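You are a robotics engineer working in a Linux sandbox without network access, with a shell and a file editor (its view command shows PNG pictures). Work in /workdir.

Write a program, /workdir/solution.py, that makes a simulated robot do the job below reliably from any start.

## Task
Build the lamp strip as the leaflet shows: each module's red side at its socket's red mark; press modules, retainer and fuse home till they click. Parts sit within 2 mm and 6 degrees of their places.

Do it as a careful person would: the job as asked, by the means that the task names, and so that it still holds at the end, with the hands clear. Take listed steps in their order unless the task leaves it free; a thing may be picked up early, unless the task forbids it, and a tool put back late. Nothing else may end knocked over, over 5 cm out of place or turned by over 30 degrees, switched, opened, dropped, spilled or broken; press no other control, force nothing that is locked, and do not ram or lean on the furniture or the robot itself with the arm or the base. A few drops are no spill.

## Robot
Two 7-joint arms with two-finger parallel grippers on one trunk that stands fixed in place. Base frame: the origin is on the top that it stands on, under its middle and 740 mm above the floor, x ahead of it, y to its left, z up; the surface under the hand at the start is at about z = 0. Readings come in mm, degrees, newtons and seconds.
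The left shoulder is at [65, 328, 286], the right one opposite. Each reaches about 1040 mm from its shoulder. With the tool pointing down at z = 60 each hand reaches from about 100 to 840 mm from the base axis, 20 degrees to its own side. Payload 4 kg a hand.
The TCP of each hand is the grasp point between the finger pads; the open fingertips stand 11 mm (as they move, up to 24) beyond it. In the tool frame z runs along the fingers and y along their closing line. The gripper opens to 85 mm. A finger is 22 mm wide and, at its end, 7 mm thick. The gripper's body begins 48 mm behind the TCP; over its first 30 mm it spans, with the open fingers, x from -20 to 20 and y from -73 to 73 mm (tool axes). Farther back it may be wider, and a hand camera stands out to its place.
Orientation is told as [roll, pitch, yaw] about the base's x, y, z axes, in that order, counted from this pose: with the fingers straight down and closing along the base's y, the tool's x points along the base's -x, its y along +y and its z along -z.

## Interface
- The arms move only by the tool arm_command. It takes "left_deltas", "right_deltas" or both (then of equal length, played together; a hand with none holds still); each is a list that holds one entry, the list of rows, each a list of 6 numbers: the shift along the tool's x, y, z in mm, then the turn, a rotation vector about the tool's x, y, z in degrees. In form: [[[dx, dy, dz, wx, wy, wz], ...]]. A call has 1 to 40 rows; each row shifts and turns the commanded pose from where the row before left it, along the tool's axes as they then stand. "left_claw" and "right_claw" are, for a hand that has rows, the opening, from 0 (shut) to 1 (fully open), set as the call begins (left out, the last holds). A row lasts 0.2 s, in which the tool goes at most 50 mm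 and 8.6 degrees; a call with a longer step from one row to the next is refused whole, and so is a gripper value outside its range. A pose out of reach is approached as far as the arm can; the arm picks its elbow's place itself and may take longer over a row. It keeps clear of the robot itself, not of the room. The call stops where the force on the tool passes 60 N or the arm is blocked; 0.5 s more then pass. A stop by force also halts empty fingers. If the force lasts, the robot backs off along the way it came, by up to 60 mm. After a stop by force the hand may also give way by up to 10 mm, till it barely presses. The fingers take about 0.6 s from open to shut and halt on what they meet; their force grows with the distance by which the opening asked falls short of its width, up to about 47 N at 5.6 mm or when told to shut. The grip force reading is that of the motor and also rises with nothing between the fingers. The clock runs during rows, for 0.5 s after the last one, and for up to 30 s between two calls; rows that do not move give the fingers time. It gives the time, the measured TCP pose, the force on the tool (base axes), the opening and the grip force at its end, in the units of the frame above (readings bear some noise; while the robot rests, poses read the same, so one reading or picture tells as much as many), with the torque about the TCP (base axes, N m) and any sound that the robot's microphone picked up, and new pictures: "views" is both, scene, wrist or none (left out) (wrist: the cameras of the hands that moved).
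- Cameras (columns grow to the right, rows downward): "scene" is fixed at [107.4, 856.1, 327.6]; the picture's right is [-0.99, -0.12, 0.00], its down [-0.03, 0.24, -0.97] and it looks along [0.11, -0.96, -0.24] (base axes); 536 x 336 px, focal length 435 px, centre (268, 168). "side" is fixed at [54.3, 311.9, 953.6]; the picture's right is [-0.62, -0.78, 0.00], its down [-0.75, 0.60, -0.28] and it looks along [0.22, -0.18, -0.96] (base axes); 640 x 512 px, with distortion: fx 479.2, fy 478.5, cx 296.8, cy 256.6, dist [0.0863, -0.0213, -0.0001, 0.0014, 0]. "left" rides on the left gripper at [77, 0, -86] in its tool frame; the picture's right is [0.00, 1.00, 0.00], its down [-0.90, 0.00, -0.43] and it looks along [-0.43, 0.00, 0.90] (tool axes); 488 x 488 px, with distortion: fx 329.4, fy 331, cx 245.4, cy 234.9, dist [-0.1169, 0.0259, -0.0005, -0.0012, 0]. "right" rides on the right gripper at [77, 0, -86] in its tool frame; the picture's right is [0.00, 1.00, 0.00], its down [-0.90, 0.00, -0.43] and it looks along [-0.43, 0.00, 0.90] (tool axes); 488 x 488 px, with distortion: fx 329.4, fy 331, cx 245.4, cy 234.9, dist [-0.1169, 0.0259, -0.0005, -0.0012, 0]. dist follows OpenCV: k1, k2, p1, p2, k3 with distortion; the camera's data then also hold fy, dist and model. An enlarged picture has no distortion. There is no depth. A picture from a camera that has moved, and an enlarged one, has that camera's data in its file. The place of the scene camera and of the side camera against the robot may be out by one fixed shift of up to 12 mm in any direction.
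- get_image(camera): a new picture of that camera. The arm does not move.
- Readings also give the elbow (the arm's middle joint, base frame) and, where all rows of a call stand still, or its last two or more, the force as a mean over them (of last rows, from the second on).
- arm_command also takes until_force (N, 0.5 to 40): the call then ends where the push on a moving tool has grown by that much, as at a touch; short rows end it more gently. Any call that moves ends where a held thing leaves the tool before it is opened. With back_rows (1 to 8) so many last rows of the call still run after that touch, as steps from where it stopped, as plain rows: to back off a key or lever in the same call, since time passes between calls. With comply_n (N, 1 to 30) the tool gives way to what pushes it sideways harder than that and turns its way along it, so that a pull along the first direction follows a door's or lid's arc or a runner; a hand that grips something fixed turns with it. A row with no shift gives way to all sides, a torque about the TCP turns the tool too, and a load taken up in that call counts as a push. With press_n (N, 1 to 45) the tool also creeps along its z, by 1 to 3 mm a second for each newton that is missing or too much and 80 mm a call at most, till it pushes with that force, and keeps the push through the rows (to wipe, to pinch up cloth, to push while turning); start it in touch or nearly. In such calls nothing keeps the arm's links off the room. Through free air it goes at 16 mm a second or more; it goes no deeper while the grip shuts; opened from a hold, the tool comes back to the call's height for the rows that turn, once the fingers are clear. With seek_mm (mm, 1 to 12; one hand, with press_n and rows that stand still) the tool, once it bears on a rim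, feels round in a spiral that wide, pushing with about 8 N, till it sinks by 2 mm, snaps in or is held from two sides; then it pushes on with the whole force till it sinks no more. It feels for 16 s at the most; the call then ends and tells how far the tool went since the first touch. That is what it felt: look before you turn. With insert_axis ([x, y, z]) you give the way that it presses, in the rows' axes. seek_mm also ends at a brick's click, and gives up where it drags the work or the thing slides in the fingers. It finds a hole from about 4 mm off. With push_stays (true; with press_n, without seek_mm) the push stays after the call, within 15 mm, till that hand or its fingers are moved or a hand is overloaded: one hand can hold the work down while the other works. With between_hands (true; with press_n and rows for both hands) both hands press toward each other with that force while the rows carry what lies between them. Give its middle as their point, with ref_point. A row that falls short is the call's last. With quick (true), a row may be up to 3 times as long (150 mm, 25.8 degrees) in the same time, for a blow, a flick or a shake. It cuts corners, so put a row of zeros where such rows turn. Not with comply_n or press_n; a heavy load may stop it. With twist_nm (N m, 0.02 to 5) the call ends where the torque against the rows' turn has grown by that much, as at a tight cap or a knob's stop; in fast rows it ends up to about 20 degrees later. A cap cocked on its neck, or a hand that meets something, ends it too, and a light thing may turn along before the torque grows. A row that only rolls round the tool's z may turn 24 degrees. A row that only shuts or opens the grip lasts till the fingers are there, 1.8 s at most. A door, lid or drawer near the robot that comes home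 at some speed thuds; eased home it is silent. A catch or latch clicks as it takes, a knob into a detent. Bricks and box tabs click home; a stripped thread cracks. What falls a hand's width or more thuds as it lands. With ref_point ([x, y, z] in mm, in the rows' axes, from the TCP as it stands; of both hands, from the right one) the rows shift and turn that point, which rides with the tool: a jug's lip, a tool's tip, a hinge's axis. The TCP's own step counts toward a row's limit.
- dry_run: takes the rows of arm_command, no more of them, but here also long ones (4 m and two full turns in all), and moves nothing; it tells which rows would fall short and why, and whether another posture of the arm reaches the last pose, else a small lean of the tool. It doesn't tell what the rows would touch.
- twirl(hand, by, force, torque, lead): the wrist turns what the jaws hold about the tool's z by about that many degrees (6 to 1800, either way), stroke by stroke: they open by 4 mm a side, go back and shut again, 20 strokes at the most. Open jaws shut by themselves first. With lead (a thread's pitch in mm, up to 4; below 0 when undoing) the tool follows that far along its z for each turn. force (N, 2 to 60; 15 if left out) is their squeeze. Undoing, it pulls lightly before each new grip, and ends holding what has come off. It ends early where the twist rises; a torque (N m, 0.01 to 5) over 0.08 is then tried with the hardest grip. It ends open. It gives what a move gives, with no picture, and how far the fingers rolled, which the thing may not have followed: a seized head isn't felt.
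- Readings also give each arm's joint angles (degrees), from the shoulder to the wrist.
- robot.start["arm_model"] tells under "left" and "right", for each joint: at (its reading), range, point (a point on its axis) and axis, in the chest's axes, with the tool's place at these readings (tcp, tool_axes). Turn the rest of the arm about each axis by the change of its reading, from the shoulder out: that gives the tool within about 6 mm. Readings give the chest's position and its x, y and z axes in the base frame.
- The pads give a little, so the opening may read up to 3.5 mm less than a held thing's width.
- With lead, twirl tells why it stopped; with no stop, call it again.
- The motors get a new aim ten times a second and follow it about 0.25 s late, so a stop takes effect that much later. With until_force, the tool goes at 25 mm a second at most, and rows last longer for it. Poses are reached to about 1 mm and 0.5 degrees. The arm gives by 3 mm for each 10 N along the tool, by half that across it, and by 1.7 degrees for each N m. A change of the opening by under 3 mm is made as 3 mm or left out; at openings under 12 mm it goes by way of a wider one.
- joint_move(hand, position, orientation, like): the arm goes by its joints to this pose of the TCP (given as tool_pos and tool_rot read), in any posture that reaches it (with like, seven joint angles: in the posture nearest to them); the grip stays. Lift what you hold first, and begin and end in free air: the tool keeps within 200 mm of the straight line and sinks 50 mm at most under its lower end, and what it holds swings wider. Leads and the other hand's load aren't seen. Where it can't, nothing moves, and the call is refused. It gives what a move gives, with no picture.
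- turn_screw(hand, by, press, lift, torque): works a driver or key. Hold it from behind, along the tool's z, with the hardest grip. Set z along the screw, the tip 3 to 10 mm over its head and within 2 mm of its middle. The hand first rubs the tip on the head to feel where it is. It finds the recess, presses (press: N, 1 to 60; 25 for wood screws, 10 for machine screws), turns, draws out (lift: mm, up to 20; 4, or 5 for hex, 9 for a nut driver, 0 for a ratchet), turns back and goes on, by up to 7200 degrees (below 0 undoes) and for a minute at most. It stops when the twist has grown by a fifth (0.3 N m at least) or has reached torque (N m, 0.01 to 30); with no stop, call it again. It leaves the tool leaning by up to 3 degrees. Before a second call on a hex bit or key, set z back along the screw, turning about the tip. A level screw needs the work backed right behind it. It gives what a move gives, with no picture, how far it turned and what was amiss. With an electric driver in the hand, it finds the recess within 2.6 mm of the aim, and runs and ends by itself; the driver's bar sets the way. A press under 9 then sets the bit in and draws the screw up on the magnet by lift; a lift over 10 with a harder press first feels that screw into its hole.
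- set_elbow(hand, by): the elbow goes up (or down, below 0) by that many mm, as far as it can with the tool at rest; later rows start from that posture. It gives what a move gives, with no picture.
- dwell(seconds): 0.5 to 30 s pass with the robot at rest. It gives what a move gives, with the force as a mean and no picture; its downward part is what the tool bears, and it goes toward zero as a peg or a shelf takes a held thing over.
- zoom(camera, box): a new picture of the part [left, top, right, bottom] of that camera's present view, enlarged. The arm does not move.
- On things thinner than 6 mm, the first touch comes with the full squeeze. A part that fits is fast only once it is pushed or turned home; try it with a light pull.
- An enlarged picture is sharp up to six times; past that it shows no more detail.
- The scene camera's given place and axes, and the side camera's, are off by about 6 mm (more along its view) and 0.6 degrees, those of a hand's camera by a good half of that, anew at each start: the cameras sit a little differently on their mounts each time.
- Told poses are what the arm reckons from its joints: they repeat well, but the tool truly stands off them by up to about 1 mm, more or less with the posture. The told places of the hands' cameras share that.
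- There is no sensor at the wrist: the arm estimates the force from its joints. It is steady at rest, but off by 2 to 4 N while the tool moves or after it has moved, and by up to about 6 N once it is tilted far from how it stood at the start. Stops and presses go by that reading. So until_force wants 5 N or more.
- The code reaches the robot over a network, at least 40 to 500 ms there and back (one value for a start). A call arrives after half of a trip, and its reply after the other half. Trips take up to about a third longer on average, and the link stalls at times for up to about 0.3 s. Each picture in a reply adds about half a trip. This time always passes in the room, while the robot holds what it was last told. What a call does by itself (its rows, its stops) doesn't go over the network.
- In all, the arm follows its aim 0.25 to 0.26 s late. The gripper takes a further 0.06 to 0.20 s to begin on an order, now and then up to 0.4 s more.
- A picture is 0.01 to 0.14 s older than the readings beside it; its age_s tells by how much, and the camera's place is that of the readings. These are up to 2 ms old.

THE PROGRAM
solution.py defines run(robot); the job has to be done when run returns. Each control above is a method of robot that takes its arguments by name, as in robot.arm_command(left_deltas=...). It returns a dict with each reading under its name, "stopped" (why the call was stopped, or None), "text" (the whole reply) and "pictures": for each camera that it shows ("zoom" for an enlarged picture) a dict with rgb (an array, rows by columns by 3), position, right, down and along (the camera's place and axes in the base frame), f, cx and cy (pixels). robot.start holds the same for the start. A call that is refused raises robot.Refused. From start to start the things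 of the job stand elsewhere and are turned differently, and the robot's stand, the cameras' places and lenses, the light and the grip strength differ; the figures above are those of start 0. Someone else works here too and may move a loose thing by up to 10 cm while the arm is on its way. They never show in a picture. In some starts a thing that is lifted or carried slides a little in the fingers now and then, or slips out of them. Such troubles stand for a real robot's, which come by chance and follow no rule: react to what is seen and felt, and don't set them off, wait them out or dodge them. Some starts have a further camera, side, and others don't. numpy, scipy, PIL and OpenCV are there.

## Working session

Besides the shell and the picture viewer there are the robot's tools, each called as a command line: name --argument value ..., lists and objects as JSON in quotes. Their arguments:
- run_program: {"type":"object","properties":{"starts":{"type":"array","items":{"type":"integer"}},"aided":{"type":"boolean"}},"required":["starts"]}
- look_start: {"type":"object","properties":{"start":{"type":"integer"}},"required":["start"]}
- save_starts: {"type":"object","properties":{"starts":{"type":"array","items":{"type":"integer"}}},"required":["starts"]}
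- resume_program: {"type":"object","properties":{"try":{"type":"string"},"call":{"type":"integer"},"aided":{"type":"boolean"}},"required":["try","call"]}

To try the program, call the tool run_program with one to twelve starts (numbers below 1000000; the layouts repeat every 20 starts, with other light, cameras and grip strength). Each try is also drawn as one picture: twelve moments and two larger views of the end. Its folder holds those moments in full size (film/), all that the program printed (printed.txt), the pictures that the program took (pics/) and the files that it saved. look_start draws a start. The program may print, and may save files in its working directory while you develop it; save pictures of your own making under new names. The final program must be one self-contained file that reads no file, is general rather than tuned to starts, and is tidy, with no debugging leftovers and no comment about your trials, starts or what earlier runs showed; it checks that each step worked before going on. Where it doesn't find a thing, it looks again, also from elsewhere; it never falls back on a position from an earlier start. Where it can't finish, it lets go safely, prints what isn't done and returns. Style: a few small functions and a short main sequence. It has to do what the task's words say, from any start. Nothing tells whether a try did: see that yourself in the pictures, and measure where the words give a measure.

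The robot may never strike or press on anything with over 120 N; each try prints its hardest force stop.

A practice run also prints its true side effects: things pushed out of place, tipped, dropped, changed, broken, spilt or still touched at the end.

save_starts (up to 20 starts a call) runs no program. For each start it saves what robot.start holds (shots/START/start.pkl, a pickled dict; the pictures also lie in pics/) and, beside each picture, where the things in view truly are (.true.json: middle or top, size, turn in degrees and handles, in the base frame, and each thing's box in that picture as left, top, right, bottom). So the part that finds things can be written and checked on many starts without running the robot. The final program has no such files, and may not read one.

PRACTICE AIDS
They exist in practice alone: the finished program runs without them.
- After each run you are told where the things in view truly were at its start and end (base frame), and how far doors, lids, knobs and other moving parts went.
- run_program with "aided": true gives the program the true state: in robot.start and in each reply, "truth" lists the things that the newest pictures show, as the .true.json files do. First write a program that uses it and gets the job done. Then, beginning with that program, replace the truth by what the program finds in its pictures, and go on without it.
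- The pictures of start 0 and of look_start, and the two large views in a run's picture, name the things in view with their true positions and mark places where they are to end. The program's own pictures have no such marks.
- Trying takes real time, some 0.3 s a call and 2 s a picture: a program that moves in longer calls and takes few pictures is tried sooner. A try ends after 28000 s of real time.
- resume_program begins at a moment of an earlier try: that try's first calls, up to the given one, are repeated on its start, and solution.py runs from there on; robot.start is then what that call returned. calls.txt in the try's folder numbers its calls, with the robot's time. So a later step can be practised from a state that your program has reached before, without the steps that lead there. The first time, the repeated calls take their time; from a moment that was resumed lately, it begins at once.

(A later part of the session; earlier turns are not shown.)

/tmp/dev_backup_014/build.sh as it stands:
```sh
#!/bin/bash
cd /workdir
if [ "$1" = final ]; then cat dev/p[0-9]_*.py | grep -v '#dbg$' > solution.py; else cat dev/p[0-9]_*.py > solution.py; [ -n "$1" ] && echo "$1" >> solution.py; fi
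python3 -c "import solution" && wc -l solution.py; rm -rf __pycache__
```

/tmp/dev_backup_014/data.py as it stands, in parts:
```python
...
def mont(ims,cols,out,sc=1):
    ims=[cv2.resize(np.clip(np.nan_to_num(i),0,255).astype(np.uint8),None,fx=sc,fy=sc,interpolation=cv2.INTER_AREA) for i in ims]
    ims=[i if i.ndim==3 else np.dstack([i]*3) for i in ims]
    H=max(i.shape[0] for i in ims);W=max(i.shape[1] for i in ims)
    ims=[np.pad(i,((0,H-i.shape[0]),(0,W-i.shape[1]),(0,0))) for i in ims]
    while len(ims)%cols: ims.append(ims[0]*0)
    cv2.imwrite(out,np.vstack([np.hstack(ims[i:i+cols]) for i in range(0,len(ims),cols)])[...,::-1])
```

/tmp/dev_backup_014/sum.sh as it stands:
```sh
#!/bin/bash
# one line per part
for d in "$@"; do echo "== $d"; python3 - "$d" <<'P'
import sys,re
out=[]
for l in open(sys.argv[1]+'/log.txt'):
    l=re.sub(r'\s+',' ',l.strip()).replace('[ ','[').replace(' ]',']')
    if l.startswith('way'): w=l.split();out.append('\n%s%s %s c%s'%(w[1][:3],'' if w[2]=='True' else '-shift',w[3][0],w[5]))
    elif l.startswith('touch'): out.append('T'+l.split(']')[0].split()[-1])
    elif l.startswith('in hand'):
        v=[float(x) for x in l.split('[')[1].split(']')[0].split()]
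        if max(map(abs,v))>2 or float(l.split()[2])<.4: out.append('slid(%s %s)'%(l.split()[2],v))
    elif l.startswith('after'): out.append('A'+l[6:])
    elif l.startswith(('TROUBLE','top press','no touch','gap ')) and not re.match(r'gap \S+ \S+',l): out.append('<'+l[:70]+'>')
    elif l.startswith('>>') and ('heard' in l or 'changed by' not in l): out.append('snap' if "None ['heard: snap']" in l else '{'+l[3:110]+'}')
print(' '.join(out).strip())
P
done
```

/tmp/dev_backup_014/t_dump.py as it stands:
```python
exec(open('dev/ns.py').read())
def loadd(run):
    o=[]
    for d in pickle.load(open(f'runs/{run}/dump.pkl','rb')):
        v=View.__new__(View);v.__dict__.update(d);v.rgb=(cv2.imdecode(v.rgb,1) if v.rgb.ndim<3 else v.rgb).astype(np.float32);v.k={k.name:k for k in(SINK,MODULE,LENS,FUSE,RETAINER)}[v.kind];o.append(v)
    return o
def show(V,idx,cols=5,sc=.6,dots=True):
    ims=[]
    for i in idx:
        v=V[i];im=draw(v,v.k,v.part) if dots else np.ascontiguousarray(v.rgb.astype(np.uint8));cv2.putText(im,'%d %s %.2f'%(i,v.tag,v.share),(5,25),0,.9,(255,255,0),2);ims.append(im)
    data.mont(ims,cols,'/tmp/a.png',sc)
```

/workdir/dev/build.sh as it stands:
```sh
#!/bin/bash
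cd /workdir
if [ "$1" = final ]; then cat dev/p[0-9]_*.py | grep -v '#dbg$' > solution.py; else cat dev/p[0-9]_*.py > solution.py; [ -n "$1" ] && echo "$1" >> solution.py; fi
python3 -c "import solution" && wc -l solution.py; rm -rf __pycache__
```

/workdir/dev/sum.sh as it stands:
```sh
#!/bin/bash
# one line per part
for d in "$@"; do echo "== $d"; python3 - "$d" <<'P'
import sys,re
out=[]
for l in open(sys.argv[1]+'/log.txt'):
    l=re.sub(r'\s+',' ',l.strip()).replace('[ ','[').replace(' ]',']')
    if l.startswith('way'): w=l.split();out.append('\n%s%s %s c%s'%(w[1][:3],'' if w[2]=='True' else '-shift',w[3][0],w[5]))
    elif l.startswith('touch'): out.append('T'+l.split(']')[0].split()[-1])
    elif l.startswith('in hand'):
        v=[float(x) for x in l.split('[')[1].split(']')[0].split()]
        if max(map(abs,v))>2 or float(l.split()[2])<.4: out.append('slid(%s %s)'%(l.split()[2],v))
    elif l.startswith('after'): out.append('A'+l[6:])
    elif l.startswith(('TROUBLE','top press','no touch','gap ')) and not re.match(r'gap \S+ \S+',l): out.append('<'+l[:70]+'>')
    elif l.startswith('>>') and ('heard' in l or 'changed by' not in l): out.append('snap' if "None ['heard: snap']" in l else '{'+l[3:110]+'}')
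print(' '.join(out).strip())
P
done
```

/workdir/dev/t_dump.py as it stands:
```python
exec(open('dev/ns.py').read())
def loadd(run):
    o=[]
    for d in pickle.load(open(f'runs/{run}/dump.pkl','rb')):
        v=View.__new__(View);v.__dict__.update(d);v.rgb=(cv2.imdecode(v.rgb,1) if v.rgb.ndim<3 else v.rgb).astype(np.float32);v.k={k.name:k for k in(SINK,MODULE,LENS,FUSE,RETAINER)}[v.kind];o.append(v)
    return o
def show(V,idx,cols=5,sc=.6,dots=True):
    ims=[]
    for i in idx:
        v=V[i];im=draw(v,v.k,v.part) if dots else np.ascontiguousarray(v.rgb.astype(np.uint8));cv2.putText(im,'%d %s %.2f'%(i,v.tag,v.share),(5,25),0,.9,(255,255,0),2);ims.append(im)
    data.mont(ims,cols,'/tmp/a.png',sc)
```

run_program --starts '[33,36,25,27]'

```text
start 33: the program ran to its end; ended at 317 s after 147 calls; force stops 0; side effects: none; picture: runs/019_start33/film.png
truly, at the start (base frame, mm): finned heat sink middle [295.0, 90.0, 40.0], turned -90.0 degrees; frosted lens middle [135.0, 19.0, 13.0], turned -10.0 degrees; frosted lens middle [461.0, -160.0, 19.0], turned -94.0 degrees; frosted lens middle [370.0, -56.0, 19.0], turned -176.0 degrees; white lamp module middle [294.0, 314.0, 16.0], turned 38.0 degrees; white lamp module middle [335.0, 372.0, 16.0], turned 178.0 degrees; white lamp module middle [385.0, 280.0, 16.0], turned -110.0 degrees; black lens retainer middle [415.0, 90.0, 22.0], turned -90.0 degrees; yellow blade fuse middle [426.0, -62.0, 11.0], turned 95.0 degrees; lamp strip leaflet middle [629.0, 72.0, 133.0], turned -89.0 degrees; lamp strip kit board middle [355.0, 90.0, 10.0], turned -90.0 degrees
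truly, at the end (base frame, mm): finned heat sink middle [295.0, 90.0, 40.0], turned -90.0 degrees; frosted lens middle [59.0, 4.0, 13.0], turned 32.0 degrees; frosted lens middle [291.0, 52.0, 51.0], turned 40.0 degrees; frosted lens middle [347.0, 44.0, 18.0], turned -63.0 degrees; white lamp module middle [225.0, 88.0, 21.0], turned -179.0 degrees; white lamp module middle [337.0, 263.0, 21.0], turned -35.0 degrees; white lamp module middle [298.0, 175.0, 53.0], turned -91.0 degrees; black lens retainer middle [415.0, 90.0, 22.0], turned -90.0 degrees; yellow blade fuse middle [426.0, -62.0, 11.0], turned 96.0 degrees; lamp strip kit board middle [355.0, 90.0, 10.0], turned -90.0 degrees; lamp strip leaflet middle [629.0, 72.0, 133.0], turned -89.0 degrees
module dropped at [319. 198. 135.] 
module dropped at [323. 216. 135.] 
module dropped at [280. 108. 135.] 
lens dropped at [318. 126. 135.] 
lens dropped at [330.  37. 134.] 
lens dropped at [216.  36. 135.] heard: thud

start 36: the program ran to its end; ended at 302 s after 144 calls; force stops 0; side effects: none; picture: runs/019_start36/film.png
truly, at the start (base frame, mm): finned heat sink middle [248.0, -6.0, 40.0], turned -89.0 degrees; frosted lens middle [212.0, -332.0, 19.0], turned 111.0 degrees; frosted lens middle [423.0, -274.0, 19.0], turned -138.0 degrees; frosted lens middle [430.0, -217.0, 19.0], turned -11.0 degrees; white lamp module middle [180.0, 231.0, 16.0], turned 30.0 degrees; white lamp module middle [238.0, 259.0, 16.0], turned -4.0 degrees; white lamp module middle [310.0, 162.0, 16.0], turned -152.0 degrees; black lens retainer middle [368.0, -4.0, 22.0], turned -89.0 degrees; yellow blade fuse middle [421.0, -40.0, 11.0], turned -136.0 degrees; lamp strip leaflet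 middle [581.0, -21.0, 133.0], turned -90.0 degrees; lamp strip kit board middle [308.0, -5.0, 10.0], turned -89.0 degrees
truly, at the end (base frame, mm): finned heat sink middle [248.0, -6.0, 40.0], turned -89.0 degrees; frosted lens middle [244.0, -414.0, 13.0], turned 46.0 degrees; frosted lens middle [309.0, -93.0, 19.0], turned -90.0 degrees; frosted lens middle [276.0, -184.0, 18.0], turned -35.0 degrees; white lamp module middle [243.0, -11.0, 53.0], turned -73.0 degrees; white lamp module middle [245.0, 29.0, 53.0], turned -79.0 degrees; white lamp module middle [275.0, 114.0, 48.0], turned -113.0 degrees; black lens retainer middle [368.0, -5.0, 22.0], turned -89.0 degrees; yellow blade fuse middle [421.0, -40.0, 11.0], turned -137.0 degrees; beige work t-shirt middle [325.0, 586.0, 41.0], its own corners (two of the hem, then the upper outer ends) [[189.0, 630.0, 2.0], [325.0, 605.0, 1.0], [239.0, 509.0, 3.0], [255.0, 665.0, 1.0]], the middle of its top edge [464.0, 577.0, 9.0], 13% lying open; lamp strip leaflet middle [581.0, -21.0, 133.0], turned -90.0 degrees; lamp strip kit board middle [308.0, -5.0, 10.0], turned -89.0 degrees
module dropped at [280. 119. 135.] 
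module dropped at [246.  55. 135.] 
module dropped at [237.   0. 134.] 
lens dropped at [323. -48. 135.] heard: thud
lens dropped at [ 320. -107.  134.] heard: thud
lens dropped at [ 236. -141.  134.]

start 25: the program ran to its end; ended at 296 s after 145 calls; force stops 0; side effects: none; picture: runs/019_start25/film.png
truly, at the start (base frame, mm): finned heat sink middle [315.0, 41.0, 40.0], turned 81.0 degrees; frosted lens middle [194.0, -35.0, 13.0], turned 129.0 degrees; frosted lens middle [328.0, -203.0, 19.0], turned 29.0 degrees; frosted lens middle [477.0, -16.0, 19.0], turned 93.0 degrees; white lamp module middle [196.0, 184.0, 14.0], turned 81.0 degrees; white lamp module middle [291.0, 326.0, 16.0], turned -167.0 degrees; white lamp module middle [343.0, 214.0, 16.0], turned -141.0 degrees; black lens retainer middle [415.0, 40.0, 22.0], turned -90.0 degrees; yellow blade fuse middle [479.0, -125.0, 11.0], turned 140.0 degrees; lamp strip leaflet middle [631.0, 109.0, 133.0], turned -92.0 degrees; lamp strip kit board middle [355.0, 40.0, 10.0], turned -90.0 degrees
truly, at the end (base frame, mm): finned heat sink middle [315.0, 41.0, 40.0], turned 81.0 degrees; frosted lens middle [519.0, 106.0, 12.0], turned 167.0 degrees; frosted lens middle [254.0, -10.0, 19.0], turned -87.0 degrees; frosted lens middle [417.0, -19.0, 32.0], turned 117.0 degrees; white lamp module middle [256.0, 94.0, 16.0], turned 84.0 degrees; white lamp module middle [298.0, 230.0, 16.0], turned 146.0 degrees; white lamp module middle [331.0, 134.0, 64.0], turned 168.0 degrees; black lens retainer middle [415.0, 40.0, 22.0], turned -90.0 degrees; yellow blade fuse middle [479.0, -125.0, 11.0], turned 140.0 degrees; lamp strip kit board middle [355.0,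 40.0, 10.0], turned -90.0 degrees; lamp strip leaflet middle [631.0, 109.0, 133.0], turned -92.0 degrees
module dropped at [328. 129. 134.] 
module dropped at [250. 102. 136.] heard: thud
module dropped at [299. 244. 135.] heard: thud
lens dropped at [419. -22. 134.] 
lens dropped at [287.  10. 134.] 
lens dropped at [323.  16. 136.]

start 27: the program ran to its end; ended at 323 s after 147 calls; force stops 0; side effects: none; picture: runs/019_start27/film.png
truly, at the start (base frame, mm): finned heat sink middle [245.0, 90.0, 40.0], turned -90.0 degrees; frosted lens middle [178.0, -47.0, 19.0], turned -140.0 degrees; frosted lens middle [384.0, -168.0, 19.0], turned 109.0 degrees; frosted lens middle [424.0, 55.0, 19.0], turned 87.0 degrees; white lamp module middle [160.0, 206.0, 16.0], turned -141.0 degrees; white lamp module middle [291.0, 364.0, 16.0], turned 41.0 degrees; white lamp module middle [358.0, 254.0, 16.0], turned -10.0 degrees; black lens retainer middle [365.0, 90.0, 22.0], turned -90.0 degrees; yellow blade fuse middle [446.0, -68.0, 11.0], turned -22.0 degrees; lamp strip leaflet middle [582.0, 77.0, 133.0], turned -89.0 degrees; lamp strip kit board middle [305.0, 90.0, 10.0], turned -90.0 degrees
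truly, at the end (base frame, mm): finned heat sink middle [245.0, 90.0, 40.0], turned -90.0 degrees; frosted lens middle [85.0, 6.0, 15.0], turned -90.0 degrees; frosted lens middle [410.0, -66.0, 19.0], turned 114.0 degrees; frosted lens middle [467.0, 13.0, 13.0], turned 177.0 degrees; white lamp module middle [183.0, 189.0, 21.0], turned -104.0 degrees; white lamp module middle [321.0, 31.0, 22.0], turned -97.0 degrees; white lamp module middle [334.0, 99.0, 21.0], turned 91.0 degrees; black lens retainer middle [366.0, 90.0, 22.0], turned -90.0 degrees; yellow blade fuse middle [446.0, -68.0, 11.0], turned -22.0 degrees; lamp strip kit board middle [305.0, 90.0, 10.0], turned -90.0 degrees; lamp strip leaflet middle [582.0, 77.0, 133.0], turned -89.0 degrees
module dropped at [208. 186. 135.] 
module dropped at [283. 159. 136.] 
module dropped at [281. 104. 135.] 
lens dropped at [349. 103. 134.] 
lens dropped at [337. -76. 135.] heard: thud
lens dropped at [217.  12. 135.]
```

```bash
cd /workdir; dev/build.sh; cat > /tmp/t.py <<'E'
exec(open('dev/t_dump.py').read())
ims=[]
for s in (33,36,25,27):
    V=[v for v in loadd(f'019_start{s}') if v.tag=='survey'][-4:]
    # top-down picture from the view that is nearest for every ground point
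    for v in (V[0],V[2]): ims.append(np.ascontiguousarray(v.rgb.astype(np.uint8)))
data.mont(ims,4,'/tmp/a.png',.95);print(ims[0].shape)
E
python3 /tmp/t.py
```

```text
1050 solution.py
(488, 488, 3)
```

View /tmp/a.png

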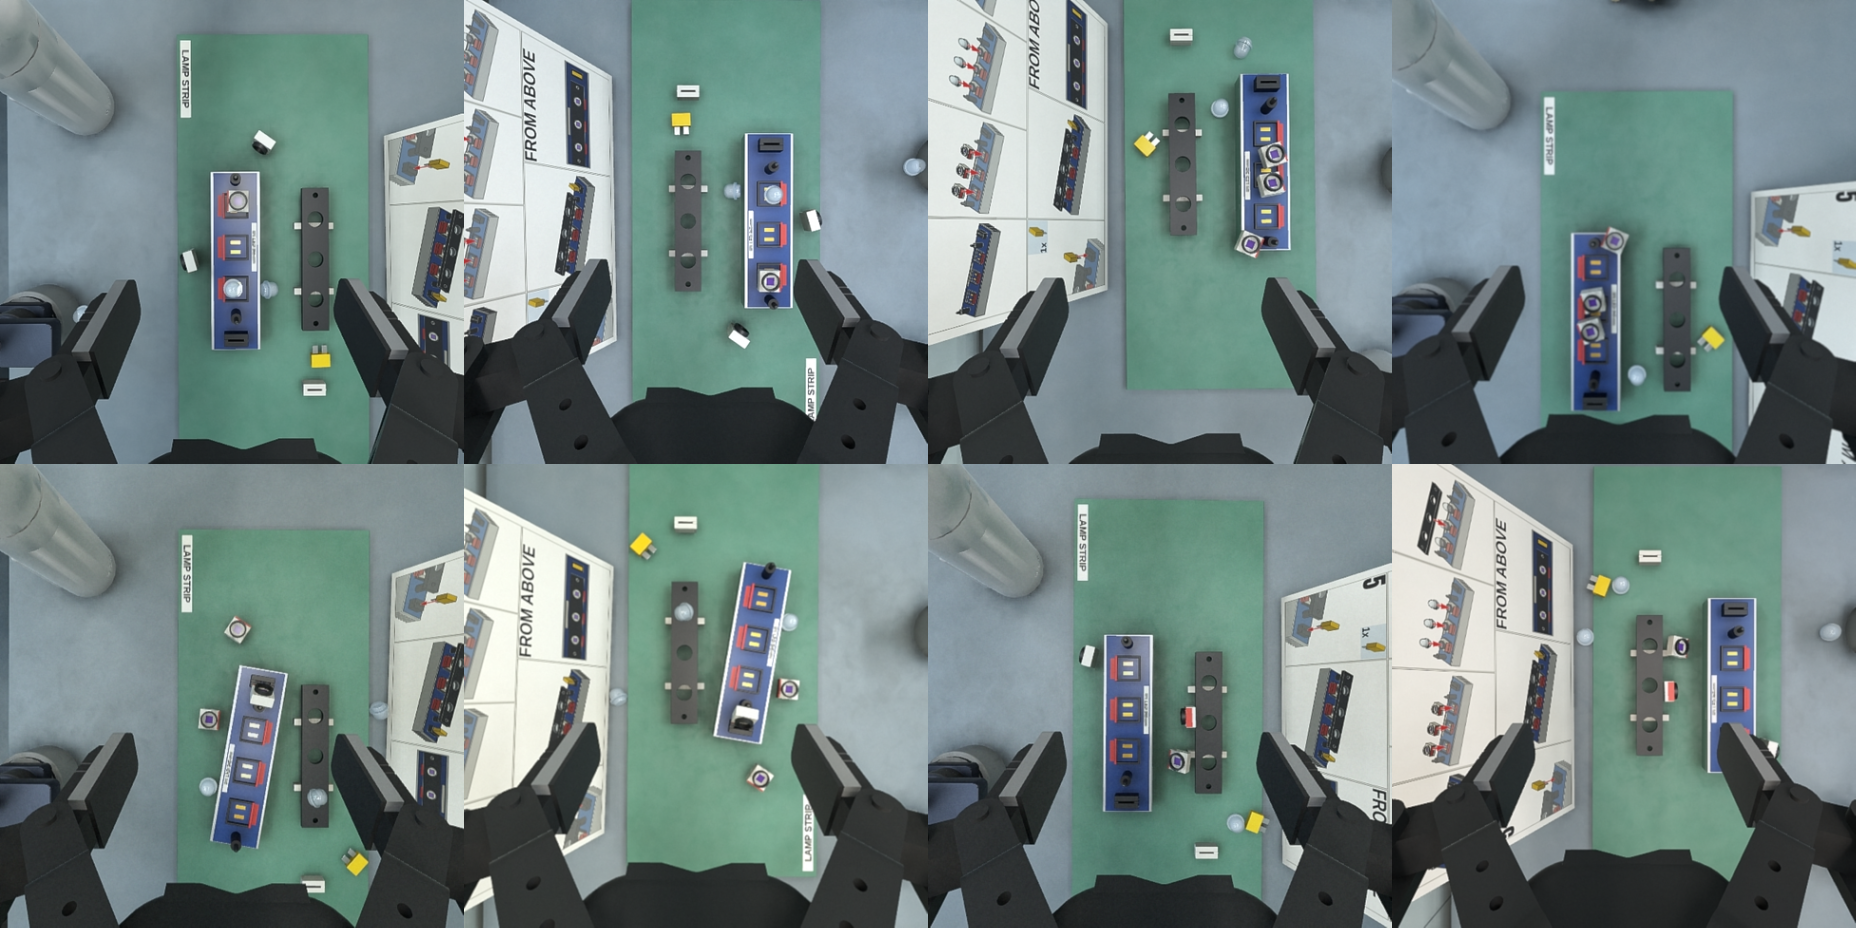

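run_program --starts '[35,37,38,39,40,41,42,43,44,45]'

```text
start 35: the program ran to its end; ended at 704 s after 225 calls; force stops 0; side effects: none; picture: runs/020_start35/film.png
truly, at the start (base frame, mm): finned heat sink middle [245.0, 140.0, 40.0], turned -90.0 degrees; frosted lens middle [233.0, -129.0, 19.0], turned 55.0 degrees; frosted lens middle [351.0, -106.0, 19.0], turned 12.0 degrees; frosted lens middle [420.0, -17.0, 19.0], turned 92.0 degrees; white lamp module middle [141.0, 303.0, 14.0], turned 53.0 degrees; white lamp module middle [248.0, 439.0, 16.0], turned -57.0 degrees; white lamp module middle [333.0, 282.0, 16.0], turned -129.0 degrees; black lens retainer middle [365.0, 140.0, 22.0], turned -90.0 degrees; yellow blade fuse middle [297.0, -8.0, 11.0], turned 99.0 degrees; lamp strip leaflet middle [585.0, 148.0, 133.0], turned -89.0 degrees; lamp strip kit board middle [305.0, 140.0, 10.0], turned -90.0 degrees; beige work t-shirt middle [325.0, 736.0, 41.0], its own corners (two of the hem, then the upper outer ends) [[189.0, 780.0, 2.0], [325.0, 755.0, 1.0], [239.0, 659.0, 3.0], [255.0, 815.0, 1.0]], the middle of its top edge [465.0, 727.0, 9.0], 13% lying open
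truly, at the end (base frame, mm): finned heat sink middle [245.0, 138.0, 40.0], turned -90.0 degrees; frosted lens middle [233.0, -129.0, 19.0], turned 55.0 degrees; frosted lens middle [351.0, -106.0, 19.0], turned 12.0 degrees; frosted lens middle [420.0, -17.0, 19.0], turned 92.0 degrees; white lamp module middle [141.0, 303.0, 14.0], turned 54.0 degrees; white lamp module middle [245.0, 158.0, 48.0], turned -90.0 degrees; white lamp module middle [245.0, 218.0, 48.0], turned -90.0 degrees; black lens retainer middle [365.0, 140.0, 22.0], turned -90.0 degrees; yellow blade fuse middle [298.0, -8.0, 11.0], turned 99.0 degrees; beige work t-shirt middle [325.0, 736.0, 41.0], its own corners (two of the hem, then the upper outer ends) [[189.0, 780.0, 2.0], [325.0, 755.0, 1.0], [239.0, 659.0, 3.0], [255.0, 815.0, 1.0]], the middle of its top edge [465.0, 727.0, 9.0], 13% lying open
Trouble: no hand can take the module
Trouble: no hand can take the module
Trouble: no hand can take the module
Trouble: no hand can take the module
Trouble: no hand can take the module
Trouble: no hand can take the module
Not built in: module, lens, lens, lens, retainer, fuse (no hand can take the module)

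start 37: the program ran to its end; ended at 611 s after 294 calls; force stops 0; side effects: none; picture: runs/020_start37/film.png
truly, at the start (base frame, mm): finned heat sink middle [246.0, -67.0, 40.0], turned -91.0 degrees; frosted lens middle [144.0, -116.0, 13.0], turned -28.0 degrees; frosted lens middle [304.0, -301.0, 19.0], turned 162.0 degrees; frosted lens middle [311.0, -231.0, 19.0], turned -33.0 degrees; white lamp module middle [174.0, 48.0, 16.0], turned -72.0 degrees; white lamp module middle [248.0, 202.0, 16.0], turned -6.0 degrees; white lamp module middle [357.0, 73.0, 16.0], turned -22.0 degrees; black lens retainer middle [366.0, -68.0, 22.0], turned -91.0 degrees; yellow blade fuse middle [441.0, -163.0, 11.0], turned -87.0 degrees; lamp strip leaflet middle [582.0, -86.0, 133.0], turned -92.0 degrees; lamp strip kit board middle [306.0, -68.0, 10.0], turned -91.0 degrees
truly, at the end (base frame, mm): finned heat sink middle [244.0, -66.0, 40.0], turned -91.0 degrees; frosted lens middle [245.0, 13.0, 65.0], turned -57.0 degrees; frosted lens middle [244.0, -107.0, 65.0], turned 180.0 degrees; frosted lens middle [245.0, -47.0, 65.0], turned -77.0 degrees; white lamp module middle [244.0, -106.0, 48.0], turned -91.0 degrees; white lamp module middle [245.0, 14.0, 48.0], turned -90.0 degrees; white lamp module middle [245.0, -46.0, 48.0], turned -91.0 degrees; black lens retainer middle [245.0, -46.0, 66.0], turned -90.0 degrees; yellow blade fuse middle [244.0, -176.0, 55.0], turned 90.0 degrees; beige work t-shirt middle [325.0, 536.0, 41.0], its own corners (two of the hem, then the upper outer ends) [[189.0, 580.0, 2.0], [325.0, 555.0, 1.0], [239.0, 459.0, 3.0], [255.0, 615.0, 1.0]], the middle of its top edge [465.0, 527.0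, 9.0], 13% lying open
The lamp strip is built.

start 38: the program ran to its end; ended at 615 s after 326 calls; force stops 0; side effects: none; picture: runs/020_start38/film.png
truly, at the start (base frame, mm): finned heat sink middle [245.0, -10.0, 40.0], turned -90.0 degrees; frosted lens middle [172.0, -177.0, 19.0], turned -73.0 degrees; frosted lens middle [394.0, -254.0, 19.0], turned -88.0 degrees; frosted lens middle [313.0, -87.0, 19.0], turned 104.0 degrees; white lamp module middle [223.0, 239.0, 16.0], turned -166.0 degrees; white lamp module middle [289.0, 267.0, 16.0], turned -38.0 degrees; white lamp module middle [312.0, 116.0, 16.0], turned -105.0 degrees; black lens retainer middle [365.0, -10.0, 22.0], turned -90.0 degrees; yellow blade fuse middle [258.0, -197.0, 11.0], turned -15.0 degrees; lamp strip leaflet middle [582.0, -25.0, 133.0], turned -91.0 degrees; lamp strip kit board middle [305.0, -10.0, 10.0], turned -90.0 degrees
truly, at the end (base frame, mm): finned heat sink middle [243.0, -11.0, 40.0], turned -90.0 degrees; frosted lens middle [244.0, -52.0, 65.0], turned -60.0 degrees; frosted lens middle [243.0, 8.0, 65.0], turned 28.0 degrees; frosted lens middle [243.0, 69.0, 65.0], turned -165.0 degrees; white lamp module middle [243.0, 69.0, 48.0], turned -90.0 degrees; white lamp module middle [243.0, 9.0, 48.0], turned -90.0 degrees; white lamp module middle [243.0, -51.0, 48.0], turned -90.0 degrees; black lens retainer middle [243.0, 9.0, 66.0], turned -90.0 degrees; yellow blade fuse middle [244.0, -122.0, 55.0], turned -90.0 degrees; beige work t-shirt middle [325.0, 586.0, 41.0], its own corners (two of the hem, then the upper outer ends) [[189.0, 630.0, 2.0], [325.0, 605.0, 1.0], [239.0, 509.0, 3.0], [255.0, 665.0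, 1.0]], the middle of its top edge [465.0, 577.0, 9.0], 13% lying open
The lamp strip is built.

start 39: the program ran to its end; ended at 743 s after 369 calls; force stops 0; side effects: none; picture: runs/020_start39/film.png
truly, at the start (base frame, mm): finned heat sink middle [245.0, 140.0, 40.0], turned -90.0 degrees; frosted lens middle [102.0, 132.0, 13.0], turned -51.0 degrees; frosted lens middle [443.0, -103.0, 19.0], turned 10.0 degrees; frosted lens middle [438.0, 11.0, 19.0], turned 113.0 degrees; white lamp module middle [215.0, 330.0, 16.0], turned -90.0 degrees; white lamp module middle [263.0, 377.0, 16.0], turned 13.0 degrees; white lamp module middle [438.0, 285.0, 16.0], turned 170.0 degrees; black lens retainer middle [365.0, 140.0, 22.0], turned -90.0 degrees; yellow blade fuse middle [303.0, 195.0, 11.0], turned -8.0 degrees; lamp strip leaflet middle [575.0, 140.0, 133.0], turned -90.0 degrees; lamp strip kit board middle [305.0, 140.0, 10.0], turned -90.0 degrees; beige work t-shirt middle [325.0, 736.0, 41.0], its own corners (two of the hem, then the upper outer ends) [[189.0, 780.0, 2.0], [325.0, 755.0, 1.0], [239.0, 659.0, 3.0], [255.0, 815.0, 1.0]], the middle of its top edge [465.0, 727.0, 9.0], 13% lying open
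truly, at the end (base frame, mm): finned heat sink middle [244.0, 140.0, 40.0], turned -90.0 degrees; frosted lens middle [244.0, 100.0, 65.0], turned -3.0 degrees; frosted lens middle [243.0, 159.0, 65.0], turned 60.0 degrees; frosted lens middle [244.0, 220.0, 65.0], turned 144.0 degrees; white lamp module middle [244.0, 220.0, 48.0], turned -90.0 degrees; white lamp module middle [243.0, 100.0, 48.0], turned -90.0 degrees; white lamp module middle [244.0, 160.0, 48.0], turned -90.0 degrees; black lens retainer middle [243.0, 159.0, 67.0], turned -90.0 degrees; yellow blade fuse middle [303.0, 195.0, 11.0], turned -9.0 degrees; beige work t-shirt middle [325.0, 736.0, 41.0], its own corners (two of the hem, then the upper outer ends) [[189.0, 780.0, 2.0], [325.0, 755.0, 1.0], [239.0, 659.0, 3.0], [255.0, 815.0, 1.0]], the middle of its top edge [465.0, 727.0, 9.0], 13% lying open
Trouble: the lens has been moved
Trouble: the right hand did not arrive (stopped in row 4 (right hand): the held thing left the tool; the commanded pose is now the measured one)
Trouble: the right hand did not arrive (stopped in row 4 (right hand): the held thing left the tool; the commanded pose is now the measured one)
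Trouble: no retainer is to be seen
Trouble: no retainer is to be seen
Trouble: no retainer is to be seen
Trouble: no retainer is to be seen
Not built in: retainer, fuse (no retainer is to be seen)

start 40: the program ran to its end; ended at 707 s after 367 calls; force stops 0; side effects: none; picture: runs/020_start40/film.png
truly, at the start (base frame, mm): finned heat sink middle [245.0, 90.0, 40.0], turned -90.0 degrees; frosted lens middle [209.0, -243.0, 19.0], turned 52.0 degrees; frosted lens middle [381.0, -147.0, 19.0], turned 8.0 degrees; frosted lens middle [426.0, -9.0, 19.0], turned -58.0 degrees; white lamp module middle [170.0, 295.0, 16.0], turned 132.0 degrees; white lamp module middle [288.0, 364.0, 16.0], turned 86.0 degrees; white lamp module middle [385.0, 285.0, 16.0], turned -154.0 degrees; black lens retainer middle [365.0, 90.0, 22.0], turned -90.0 degrees; yellow blade fuse middle [443.0, -118.0, 11.0], turned 47.0 degrees; lamp strip leaflet middle [586.0, 71.0, 133.0], turned -89.0 degrees; lamp strip kit board middle [305.0, 90.0, 10.0], turned -90.0 degrees; beige work t-shirt middle [325.0, 686.0, 41.0], its own corners (two of the hem, then the upper outer ends) [[189.0, 730.0, 2.0], [325.0, 705.0, 1.0], [239.0, 609.0, 3.0], [255.0, 765.0, 1.0]], the middle of its top edge [465.0, 677.0, 9.0], 13% lying open
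truly, at the end (base frame, mm): finned heat sink middle [243.0, 87.0, 40.0], turned -90.0 degrees; frosted lens middle [243.0, 47.0, 65.0], turned -2.0 degrees; frosted lens middle [244.0, 107.0, 65.0], turned -1.0 degrees; frosted lens middle [243.0, 167.0, 65.0], turned 4.0 degrees; white lamp module middle [243.0, 47.0, 48.0], turned -90.0 degrees; white lamp module middle [243.0, 107.0, 48.0], turned -90.0 degrees; white lamp module middle [243.0, 167.0, 48.0], turned -90.0 degrees; black lens retainer middle [243.0, 107.0, 66.0], turned -90.0 degrees; yellow blade fuse middle [244.0, -23.0, 55.0], turned -90.0 degrees; beige work t-shirt middle [325.0, 686.0, 41.0], its own corners (two of the hem, then the upper outer ends) [[189.0, 730.0, 2.0], [325.0, 705.0, 1.0], [239.0, 609.0, 3.0], [255.0, 765.0, 1.0]], the middle of its top edge [465.0, 677.0, 9.0], 13% lying open
Trouble: the lens has been moved
The lamp strip is built.

start 41: the program ran to its end; ended at 503 s after 301 calls; force stops 0; side effects: none; picture: runs/020_start41/film.png
truly, at the start (base frame, mm): finned heat sink middle [295.0, 140.0, 40.0], turned -90.0 degrees; frosted lens middle [174.0, 34.0, 13.0], turned 3.0 degrees; frosted lens middle [348.0, -132.0, 19.0], turned -90.0 degrees; frosted lens middle [296.0, -45.0, 19.0], turned 41.0 degrees; white lamp module middle [230.0, 253.0, 16.0], turned -179.0 degrees; white lamp module middle [357.0, 385.0, 16.0], turned -93.0 degrees; white lamp module middle [443.0, 343.0, 16.0], turned 67.0 degrees; black lens retainer middle [415.0, 140.0, 22.0], turned -90.0 degrees; yellow blade fuse middle [486.0, -81.0, 11.0], turned 63.0 degrees; lamp strip kit board middle [355.0, 140.0, 10.0], turned -90.0 degrees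; lamp strip leaflet middle [631.0, 94.0, 133.0], turned -90.0 degrees; beige work t-shirt middle [375.0, 736.0, 41.0], its own corners (two of the hem, then the upper outer ends) [[239.0, 780.0, 2.0], [375.0, 755.0, 1.0], [289.0, 659.0, 3.0], [305.0, 815.0, 1.0]], the middle of its top edge [515.0, 727.0, 9.0], 13% lying open
truly, at the end (base frame, mm): finned heat sink middle [293.0, 139.0, 40.0], turned -90.0 degrees; frosted lens middle [293.0, 220.0, 65.0], turned 8.0 degrees; frosted lens middle [293.0, 99.0, 65.0], turned -41.0 degrees; frosted lens middle [293.0, 160.0, 65.0], turned 41.0 degrees; white lamp module middle [293.0, 219.0, 48.0], turned -90.0 degrees; white lamp module middle [293.0, 99.0, 48.0], turned -90.0 degrees; white lamp module middle [293.0, 159.0, 48.0], turned -90.0 degrees; black lens retainer middle [293.0, 159.0, 66.0], turned -90.0 degrees; yellow blade fuse middle [293.0, 29.0, 55.0], turned -90.0 degrees; beige work t-shirt middle [375.0, 736.0, 41.0], its own corners (two of the hem, then the upper outer ends) [[239.0, 780.0, 2.0], [375.0, 755.0, 1.0], [289.0, 659.0, 3.0], [305.0, 815.0, 1.0]], the middle of its top edge [515.0, 727.0, 9.0], 13% lying open
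The lamp strip is built.

start 42: the program ran to its end; ended at 908 s after 449 calls; force stops 0; side effects: none; picture: runs/020_start42/film.png
truly, at the start (base frame, mm): finned heat sink middle [245.0, 90.0, 40.0], turned -90.0 degrees; frosted lens middle [54.0, -94.0, 13.0], turned -40.0 degrees; frosted lens middle [303.0, -190.0, 19.0], turned 178.0 degrees; frosted lens middle [309.0, 172.0, 19.0], turned -168.0 degrees; white lamp module middle [174.0, 193.0, 16.0], turned 85.0 degrees; white lamp module middle [210.0, 323.0, 16.0], turned -124.0 degrees; white lamp module middle [355.0, 307.0, 16.0], turned -58.0 degrees; black lens retainer middle [365.0, 90.0, 22.0], turned -90.0 degrees; yellow blade fuse middle [399.0, -100.0, 11.0], turned -86.0 degrees; lamp strip leaflet middle [589.0, 103.0, 133.0], turned -90.0 degrees; lamp strip kit board middle [305.0, 90.0, 10.0], turned -90.0 degrees
truly, at the end (base frame, mm): finned heat sink middle [243.0, 88.0, 40.0], turned -90.0 degrees; frosted lens middle [243.0, 47.0, 65.0], turned -135.0 degrees; frosted lens middle [243.0, 107.0, 65.0], turned 162.0 degrees; frosted lens middle [243.0, 168.0, 65.0], turned -78.0 degrees; white lamp module middle [243.0, 108.0, 48.0], turned -90.0 degrees; white lamp module middle [243.0, 48.0, 48.0], turned -90.0 degrees; white lamp module middle [243.0, 168.0, 48.0], turned -90.0 degrees; black lens retainer middle [243.0, 108.0, 66.0], turned -90.0 degrees; yellow blade fuse middle [244.0, -23.0, 55.0], turned -90.0 degrees; beige work t-shirt middle [325.0, 686.0, 41.0], its own corners (two of the hem, then the upper outer ends) [[189.0, 730.0, 2.0], [325.0, 705.0, 1.0], [239.0, 609.0, 3.0], [255.0, 765.0, 1.0]], the middle of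 its top edge [465.0, 677.0, 9.0], 13% lying open
Trouble: no hand can take the module
Trouble: no hand can take the module
Trouble: no hand can take the module
Trouble: no hand can take the module
Trouble: no hand can take the module
Trouble: the lens has been moved
The lamp strip is built.

start 43: the program ran to its end; ended at 572 s after 309 calls; force stops 0; side effects: none; picture: runs/020_start43/film.png
truly, at the start (base frame, mm): finned heat sink middle [297.0, 51.0, 40.0], turned -89.0 degrees; frosted lens middle [267.0, -249.0, 19.0], turned -157.0 degrees; frosted lens middle [400.0, -233.0, 19.0], turned 166.0 degrees; frosted lens middle [335.0, -157.0, 19.0], turned -15.0 degrees; white lamp module middle [230.0, 308.0, 16.0], turned 99.0 degrees; white lamp module middle [291.0, 329.0, 16.0], turned 177.0 degrees; white lamp module middle [412.0, 207.0, 16.0], turned -19.0 degrees; black lens retainer middle [417.0, 53.0, 22.0], turned -89.0 degrees; yellow blade fuse middle [488.0, -138.0, 11.0], turned 134.0 degrees; lamp strip leaflet middle [625.0, 40.0, 133.0], turned -90.0 degrees; lamp strip kit board middle [357.0, 52.0, 10.0], turned -89.0 degrees
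truly, at the end (base frame, mm): finned heat sink middle [295.0, 50.0, 40.0], turned -89.0 degrees; frosted lens middle [296.0, 9.0, 65.0], turned -165.0 degrees; frosted lens middle [294.0, 130.0, 65.0], turned -113.0 degrees; frosted lens middle [295.0, 70.0, 65.0], turned 33.0 degrees; white lamp module middle [296.0, 10.0, 48.0], turned -90.0 degrees; white lamp module middle [295.0, 70.0, 48.0], turned -89.0 degrees; white lamp module middle [294.0, 130.0, 48.0], turned -89.0 degrees; black lens retainer middle [295.0, 70.0, 66.0], turned -89.0 degrees; yellow blade fuse middle [297.0, -61.0, 55.0], turned -89.0 degrees; beige work t-shirt middle [375.0, 636.0, 41.0], its own corners (two of the hem, then the upper outer ends) [[239.0, 680.0, 2.0], [375.0, 655.0, 1.0], [289.0, 559.0, 3.0], [305.0, 715.0, 1.0]], the middle of its top edge [515.0, 627.0, 9.0], 13% lying open
The lamp strip is built.

start 44: the program ran to its end; ended at 616 s after 303 calls; force stops 0; side effects: none; picture: runs/020_start44/film.png
truly, at the start (base frame, mm): finned heat sink middle [295.0, 40.0, 40.0], turned -90.0 degrees; frosted lens middle [165.0, 93.0, 13.0], turned -177.0 degrees; frosted lens middle [292.0, -189.0, 19.0], turned 165.0 degrees; frosted lens middle [475.0, -35.0, 19.0], turned -3.0 degrees; white lamp module middle [216.0, 134.0, 16.0], turned -93.0 degrees; white lamp module middle [254.0, 240.0, 16.0], turned -133.0 degrees; white lamp module middle [433.0, 188.0, 16.0], turned 127.0 degrees; black lens retainer middle [415.0, 40.0, 22.0], turned -90.0 degrees; yellow blade fuse middle [418.0, -103.0, 11.0], turned 101.0 degrees; lamp strip leaflet middle [632.0, -10.0, 133.0], turned -88.0 degrees; lamp strip kit board middle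 [355.0, 40.0, 10.0], turned -90.0 degrees
truly, at the end (base frame, mm): finned heat sink middle [292.0, 39.0, 40.0], turned -90.0 degrees; frosted lens middle [292.0, 118.0, 65.0], turned -141.0 degrees; frosted lens middle [293.0, -1.0, 65.0], turned 151.0 degrees; frosted lens middle [293.0, 59.0, 65.0], turned 61.0 degrees; white lamp module middle [292.0, 59.0, 48.0], turned -90.0 degrees; white lamp module middle [292.0, 119.0, 48.0], turned -90.0 degrees; white lamp module middle [292.0, -1.0, 48.0], turned -90.0 degrees; black lens retainer middle [292.0, 59.0, 66.0], turned -90.0 degrees; yellow blade fuse middle [293.0, -71.0, 55.0], turned -90.0 degrees; beige work t-shirt middle [375.0, 636.0, 41.0], its own corners (two of the hem, then the upper outer ends) [[239.0, 680.0, 2.0], [375.0, 655.0, 1.0], [289.0, 559.0, 3.0], [305.0, 715.0, 1.0]], the middle of its top edge [514.0, 627.0, 9.0], 13% lying open
The lamp strip is built.

start 45: the program ran to its end; ended at 650 s after 323 calls; force stops 0; side effects: none; picture: runs/020_start45/film.png
truly, at the start (base frame, mm): finned heat sink middle [315.0, 41.0, 40.0], turned 81.0 degrees; frosted lens middle [194.0, -35.0, 13.0], turned 129.0 degrees; frosted lens middle [328.0, -203.0, 19.0], turned 29.0 degrees; frosted lens middle [477.0, -16.0, 19.0], turned 93.0 degrees; white lamp module middle [196.0, 184.0, 14.0], turned 81.0 degrees; white lamp module middle [291.0, 326.0, 16.0], turned -167.0 degrees; white lamp module middle [343.0, 214.0, 16.0], turned -141.0 degrees; black lens retainer middle [415.0, 40.0, 22.0], turned -90.0 degrees; yellow blade fuse middle [479.0, -125.0, 11.0], turned 140.0 degrees; lamp strip leaflet middle [631.0, 109.0, 133.0], turned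 -92.0 degrees; lamp strip kit board middle [355.0, 40.0, 10.0], turned -90.0 degrees
truly, at the end (base frame, mm): finned heat sink middle [312.0, 40.0, 40.0], turned 80.0 degrees; frosted lens middle [308.0, 20.0, 65.0], turned 164.0 degrees; frosted lens middle [319.0, 79.0, 65.0], turned 64.0 degrees; frosted lens middle [299.0, -39.0, 65.0], turned 133.0 degrees; white lamp module middle [309.0, 20.0, 48.0], turned 81.0 degrees; white lamp module middle [319.0, 79.0, 48.0], turned 80.0 degrees; white lamp module middle [299.0, -39.0, 48.0], turned 81.0 degrees; black lens retainer middle [309.0, 20.0, 66.0], turned -99.0 degrees; yellow blade fuse middle [331.0, 148.0, 55.0], turned 80.0 degrees; beige work t-shirt middle [375.0, 636.0, 41.0], its own corners (two of the hem, then the upper outer ends) [[239.0, 680.0, 2.0], [375.0, 655.0, 1.0], [289.0, 559.0, 3.0], [305.0, 715.0, 1.0]], the middle of its top edge [515.0, 627.0, 9.0], 13% lying open
Trouble: the module has been moved
The lamp strip is built.
```

```bash
cd /workdir; dev/sum.sh runs/020_start* | grep -E "^==|TROUBLE|slid|T[0-9.]+ T|top press|no touch|^fus " | cut -c1-260; grep -h UNFOLD runs/020*/log.txt | wc -l
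```

```text
== runs/020_start35
mod-shift r c12.33 <TROUBLE no hand can take the module at 332.0> 
mod-shift r c14.4 <TROUBLE no hand can take the module at 405.4> 
mod-shift r c15.42 <TROUBLE no hand can take the module at 486.9> 
mod-shift r c14.83 <TROUBLE no hand can take the module at 561.9> <TROUBLE no hand can take the module at 601.4> 
mod-shift r c12.8 <TROUBLE no hand can take the module at 688.7>
== runs/020_start37
fus r c19.46 slid(0.2 [0.0, -0.0, -0.14]) T4.47 snap <top press [-4.6, -3.5, 44.8] [0.54 0.2 -0.27]>
== runs/020_start38
fus l c9.87 T4.05 <top press [-4.4, 12.2, 44.5] [-0.03 -2.46 2.79]> snap <top press [-3.4, 12.5, 45.2] [0.27 -2.36 -0.21]>
== runs/020_start39
len r c1.64 <TROUBLE the lens has been moved at 325.4> 
ret r c0.37 {514.1 stopped in row 4 (right hand): the held thing left the tool []} <TROUBLE the right hand did not arrive (stopped in row 4 (right hand): > 
ret r c1.37 {583.0 stopped in row 4 (right hand): the held thing left the tool []} <TROUBLE the right hand did not arrive (stopped in row 4 (right hand): > <TROUBLE no retainer is to be seen at 603.9> <TROUBLE no retainer is to be seen at 647.2> <TROUBLE no re
== runs/020_start40
len r c0.7 <TROUBLE the lens has been moved at 388.3> 
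ret r c1.36 slid(0.39 [0.02, 0.64, 0.3]) slid(0.32 [0.01, -0.0, -0.95]) T1.65 snap 
fus l c11.82 T2.26 snap
== runs/020_start41
fus l c9.88 T3.61 snap
== runs/020_start42
mod l c4.1 slid(0.73 [0.01, -0.17, -4.08]) T1.39 snap 
mod r c3.97 <TROUBLE no hand can take the module at 241.0> 
mod r c4.76 <TROUBLE no hand can take the module at 300.7> 
mod r c4.68 <TROUBLE no hand can take the module at 361.6> 
mod r c5.23 <TROUBLE no hand can take the module at 431.6> 
mod r c4.43 <TROUBLE no hand can take the module at 493.1> 
len r c1.86 <TROUBLE the lens has been moved at 633.2> 
fus l c11.84 slid(1.0 [-0.1, 0.56, -2.93]) T2.42 snap
== runs/020_start43
fus l c11.55 T4.18 <top press [-5.3, 10.9, 44.5] [0.94 -2.9 2.53]> snap <top press [-6.1, 11.1, 43.6] [0.74 -1.6 -1.17]>
== runs/020_start44
mod r c2.16 slid(0.71 [0.27, -0.06, -5.54]) {218.5 stopped in row 8 (right hand): the force on the tool changed by as much as was asked ['heard: snap']} T0.06 
ret l c0.64 slid(0.52 [0.24, -1.4, 2.03]) slid(0.61 [-0.26, 0.45, -2.3]) T1.68 snap 
fus l c11.64 T3.92 snap
== runs/020_start45
mod r c0.95 <TROUBLE the module has been moved at 241.2> 
fus l c12.3 T3.76 snap
6
```

```bash
cd /workdir; grep -A45 "^way retainer" runs/020_start39/log.txt | grep -v "^found [hsf]" | head -40 | cut -c1-190; for s in 35 42; do echo $s; grep -E "^(way mod|located mod|found mod|TROU|  try)" runs/020_start$s/log.txt | awk '/^  try/{t=t" "substr($2,1,1)$3;next}{if(t)print "  try"substr(t,1,150);t="";print substr($0,1,170)}' | sed -n '7,30p'; done
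```

```text
way retainer True right cost 0.37 [54 54] [367. 141.  20.] [245. 160.  61.] lean 0 [57. 50.  0. 81.  0. 49. 33.] [69. 42.  0. 88. -0. 50. 21.]
located retainer 0.65 [367.1 140.4  18.2] 90.1 moved 0.49
  hover 0.5 [1.03 0.46] [366.86 141.02  18.05]
  hover 0.5 [0.71 0.14] [367.03 140.79  18.  ]
  gap 39.9 50.2 [-0.7, -0.7, 1.0]
  in hand 0.59 [ 0.06  0.51 -0.21] [0.32 0.15 0.05]
     >> 514.1 stopped in row 4 (right hand): the held thing left the tool []
TROUBLE the right hand did not arrive (stopped in row 4 (right hand): the held thing left the tool; the commanded pose is now the measured one) at 514.1
found retainer 0.83 [365.3 139.1  18.4] 92
  try right 1.37
way retainer True right cost 1.37 [54 54] [365. 139.  18.] [246. 160.  60.] lean 0 [57. 50.  0. 81.  0. 49. 35.] [69. 43.  0. 88.  0. 50. 21.]
located retainer 0.58 [365.1 139.4  18.3] 92.2 moved 0.36
  hover 0.48 [1.53 0.57] [365.18 139.79  18.39]
  hover 0.48 [1.41 0.47] [364.86 138.91  18.05]
  hover 0.5 [2.01 0.41] [364.97 139.74  18.27]
  hover 0.48 [1.37 0.28] [365.05 139.77  18.46]
  gap 39.9 49.5 [-0.1, -1.2, 0.3]
  in hand 0.59 [ 0.07 -0.27 -0.65] [ 0.59 -0.24 -0.25]
located heat sink 0.51 [245.1 140.9  38.4] -89.8 moved 1.32
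  in hand 0.62 [-0.06 -0.04 -0.28] [ 0.2  -0.01 -0.  ]
     >> 583.0 stopped in row 4 (right hand): the held thing left the tool []
TROUBLE the right hand did not arrive (stopped in row 4 (right hand): the held thing left the tool; the commanded pose is now the measured one) at 583.0
TROUBLE no retainer is to be seen at 603.9
UNFOLD right [-66.4, -11.2, -105.9, 103.6, -34.3, 60.1, 62.4]
TROUBLE no retainer is to be seen at 647.2
TROUBLE no retainer is to be seen at 683.2
TROUBLE no retainer is to be seen at 720.6
35
  try r3.25
way module True right cost 3.25 [44 44] [334. 285.   4.] [248. 219.  39.] lean 0 [ 64.  63.   0.  53.  -4.  62. -12.] [71. 50.  0. 75.  0. 55. 18.]
located module 0.97 [332.1 281.3   5.1] -129.4 moved 3.94
  try l7.35
way module False left cost 7.35 [44 44] [248. 440.   3.] [235. -43.   6.] lean 24 [-30.  37.   0. 127.   1.  38.  -3.] [ 57.  50.   0.  90. -12.  62. -19.]
located module 0.91 [248.9 438.3   6.7] -57.6 moved 2.01
  try r2.47
way module True right cost 2.47 [44 44] [235. -43.   6.] [244. 159.  37.] lean 0 [ 59.  33.   0. 127.   0.  20.   1.] [69. 44.  0. 89. -0. 47. 21.]
located module 0.97 [233.1 -42.7   5.5] -120.1 moved 1.47
  try r12.33
way module False right cost 12.33 [44 44] [142. 302.   4.] [ 377. -177.    6.] lean 24 [ 75.  54.   0.  79. -26.  39. -91.] [ 35.  45.   0. 102.  12.  55.  16.]
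located module 0.91 [142.6 302.    3.1] 53.2 moved 0.46
  try r15.17 r15.19
TROUBLE no hand can take the module at 332.0
found module 0.71 [142.  302.5   3.8] 53
  try r14.4
way module False right cost 14.4 [44 44] [142. 303.   4.] [ 425. -130.    6.] lean 24 [ 75.  53.   0.  81. -27.  37. -90.] [ 46.  43.   0. 109.  36.  41.  43.]
located module 0.89 [142.4 301.9   3.3] 53.3 moved 0.73
  try r15.24 r15.25
TROUBLE no hand can take the module at 405.4
found module 0.74 [141.7 302.4   3.6] 54
  try r15.42
way module False right cost 15.42 [44 44] [142. 302.   4.] [ 376. -175.    6.] lean 24 [ 74.  54.   0.  78. -27.  40. -91.] [  4.  36.   0. 131. -68.  26. -29.]
located module 0.9 [142.6 302.    3.1] 53.3 moved 0.98
42
  try l4.1
way module True left cost 4.1 [44 44] [355. 308.   5.] [244. 171.  38.] lean 0 [  6.  30.   0. 136.   7.  12.  46.] [ 41.  21.   0. 142.   0.  17.  49.]
located module 1.0 [354.8 306.6   7.4] -58.3 moved 1.53
  try r2.83
way module True right cost 2.83 [44 44] [173. 194.   5.] [244. 109.  38.] lean 0 [77. 48.  0. 87. -1. 45. 98.] [ 67.  39.   0.  99.  -0.  42. -67.]
located module 0.97 [172.6 194.3   7.1] 84.7 moved 0.39
  try r3.97
way module True right cost 3.97 [44 44] [208. 325.   6.] [244.  52.  38.] lean 0 [ 76.  63.   0.  51.  -4.  64. -18.] [ 64.  35.   0. 110.   0.  36.  26.]
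located module 0.97 [209.3 324.1   6.8] -124.4 moved 1.15
  try r5.04 r13.4
TROUBLE no hand can take the module at 241.0
found module 0.86 [208.6 324.7   5. ] -124
  try r4.76
way module True right cost 4.76 [44 44] [209. 325.   5.] [244.  50.  38.] lean 0 [ 75.  63.   0.  52.  -4.  64. -18.] [ 64.  35.   0. 110.   0.  36.  26.]
located module 0.97 [209.4 324.2   6.6] -124.4 moved 1.03
  try r5.03 r13.39
TROUBLE no hand can take the module at 300.7
found module 0.89 [208.9 324.9   4.8] -124
  try r4.68
way module True right cost 4.68 [44 44] [209. 325.   5.] [244.  50.  38.] lean 0 [ 75.  64.   0.  51.  -4.  64. -18.] [ 64.  35.   0. 110.  -0.  36.  26.]
located module 0.99 [209.5 324.5   6.5] -124.4 moved 0.66
  try r4.95 r13.3
TROUBLE no hand can take the module at 361.6
found module 0.87 [207.7 324.7   5.8] -124
```

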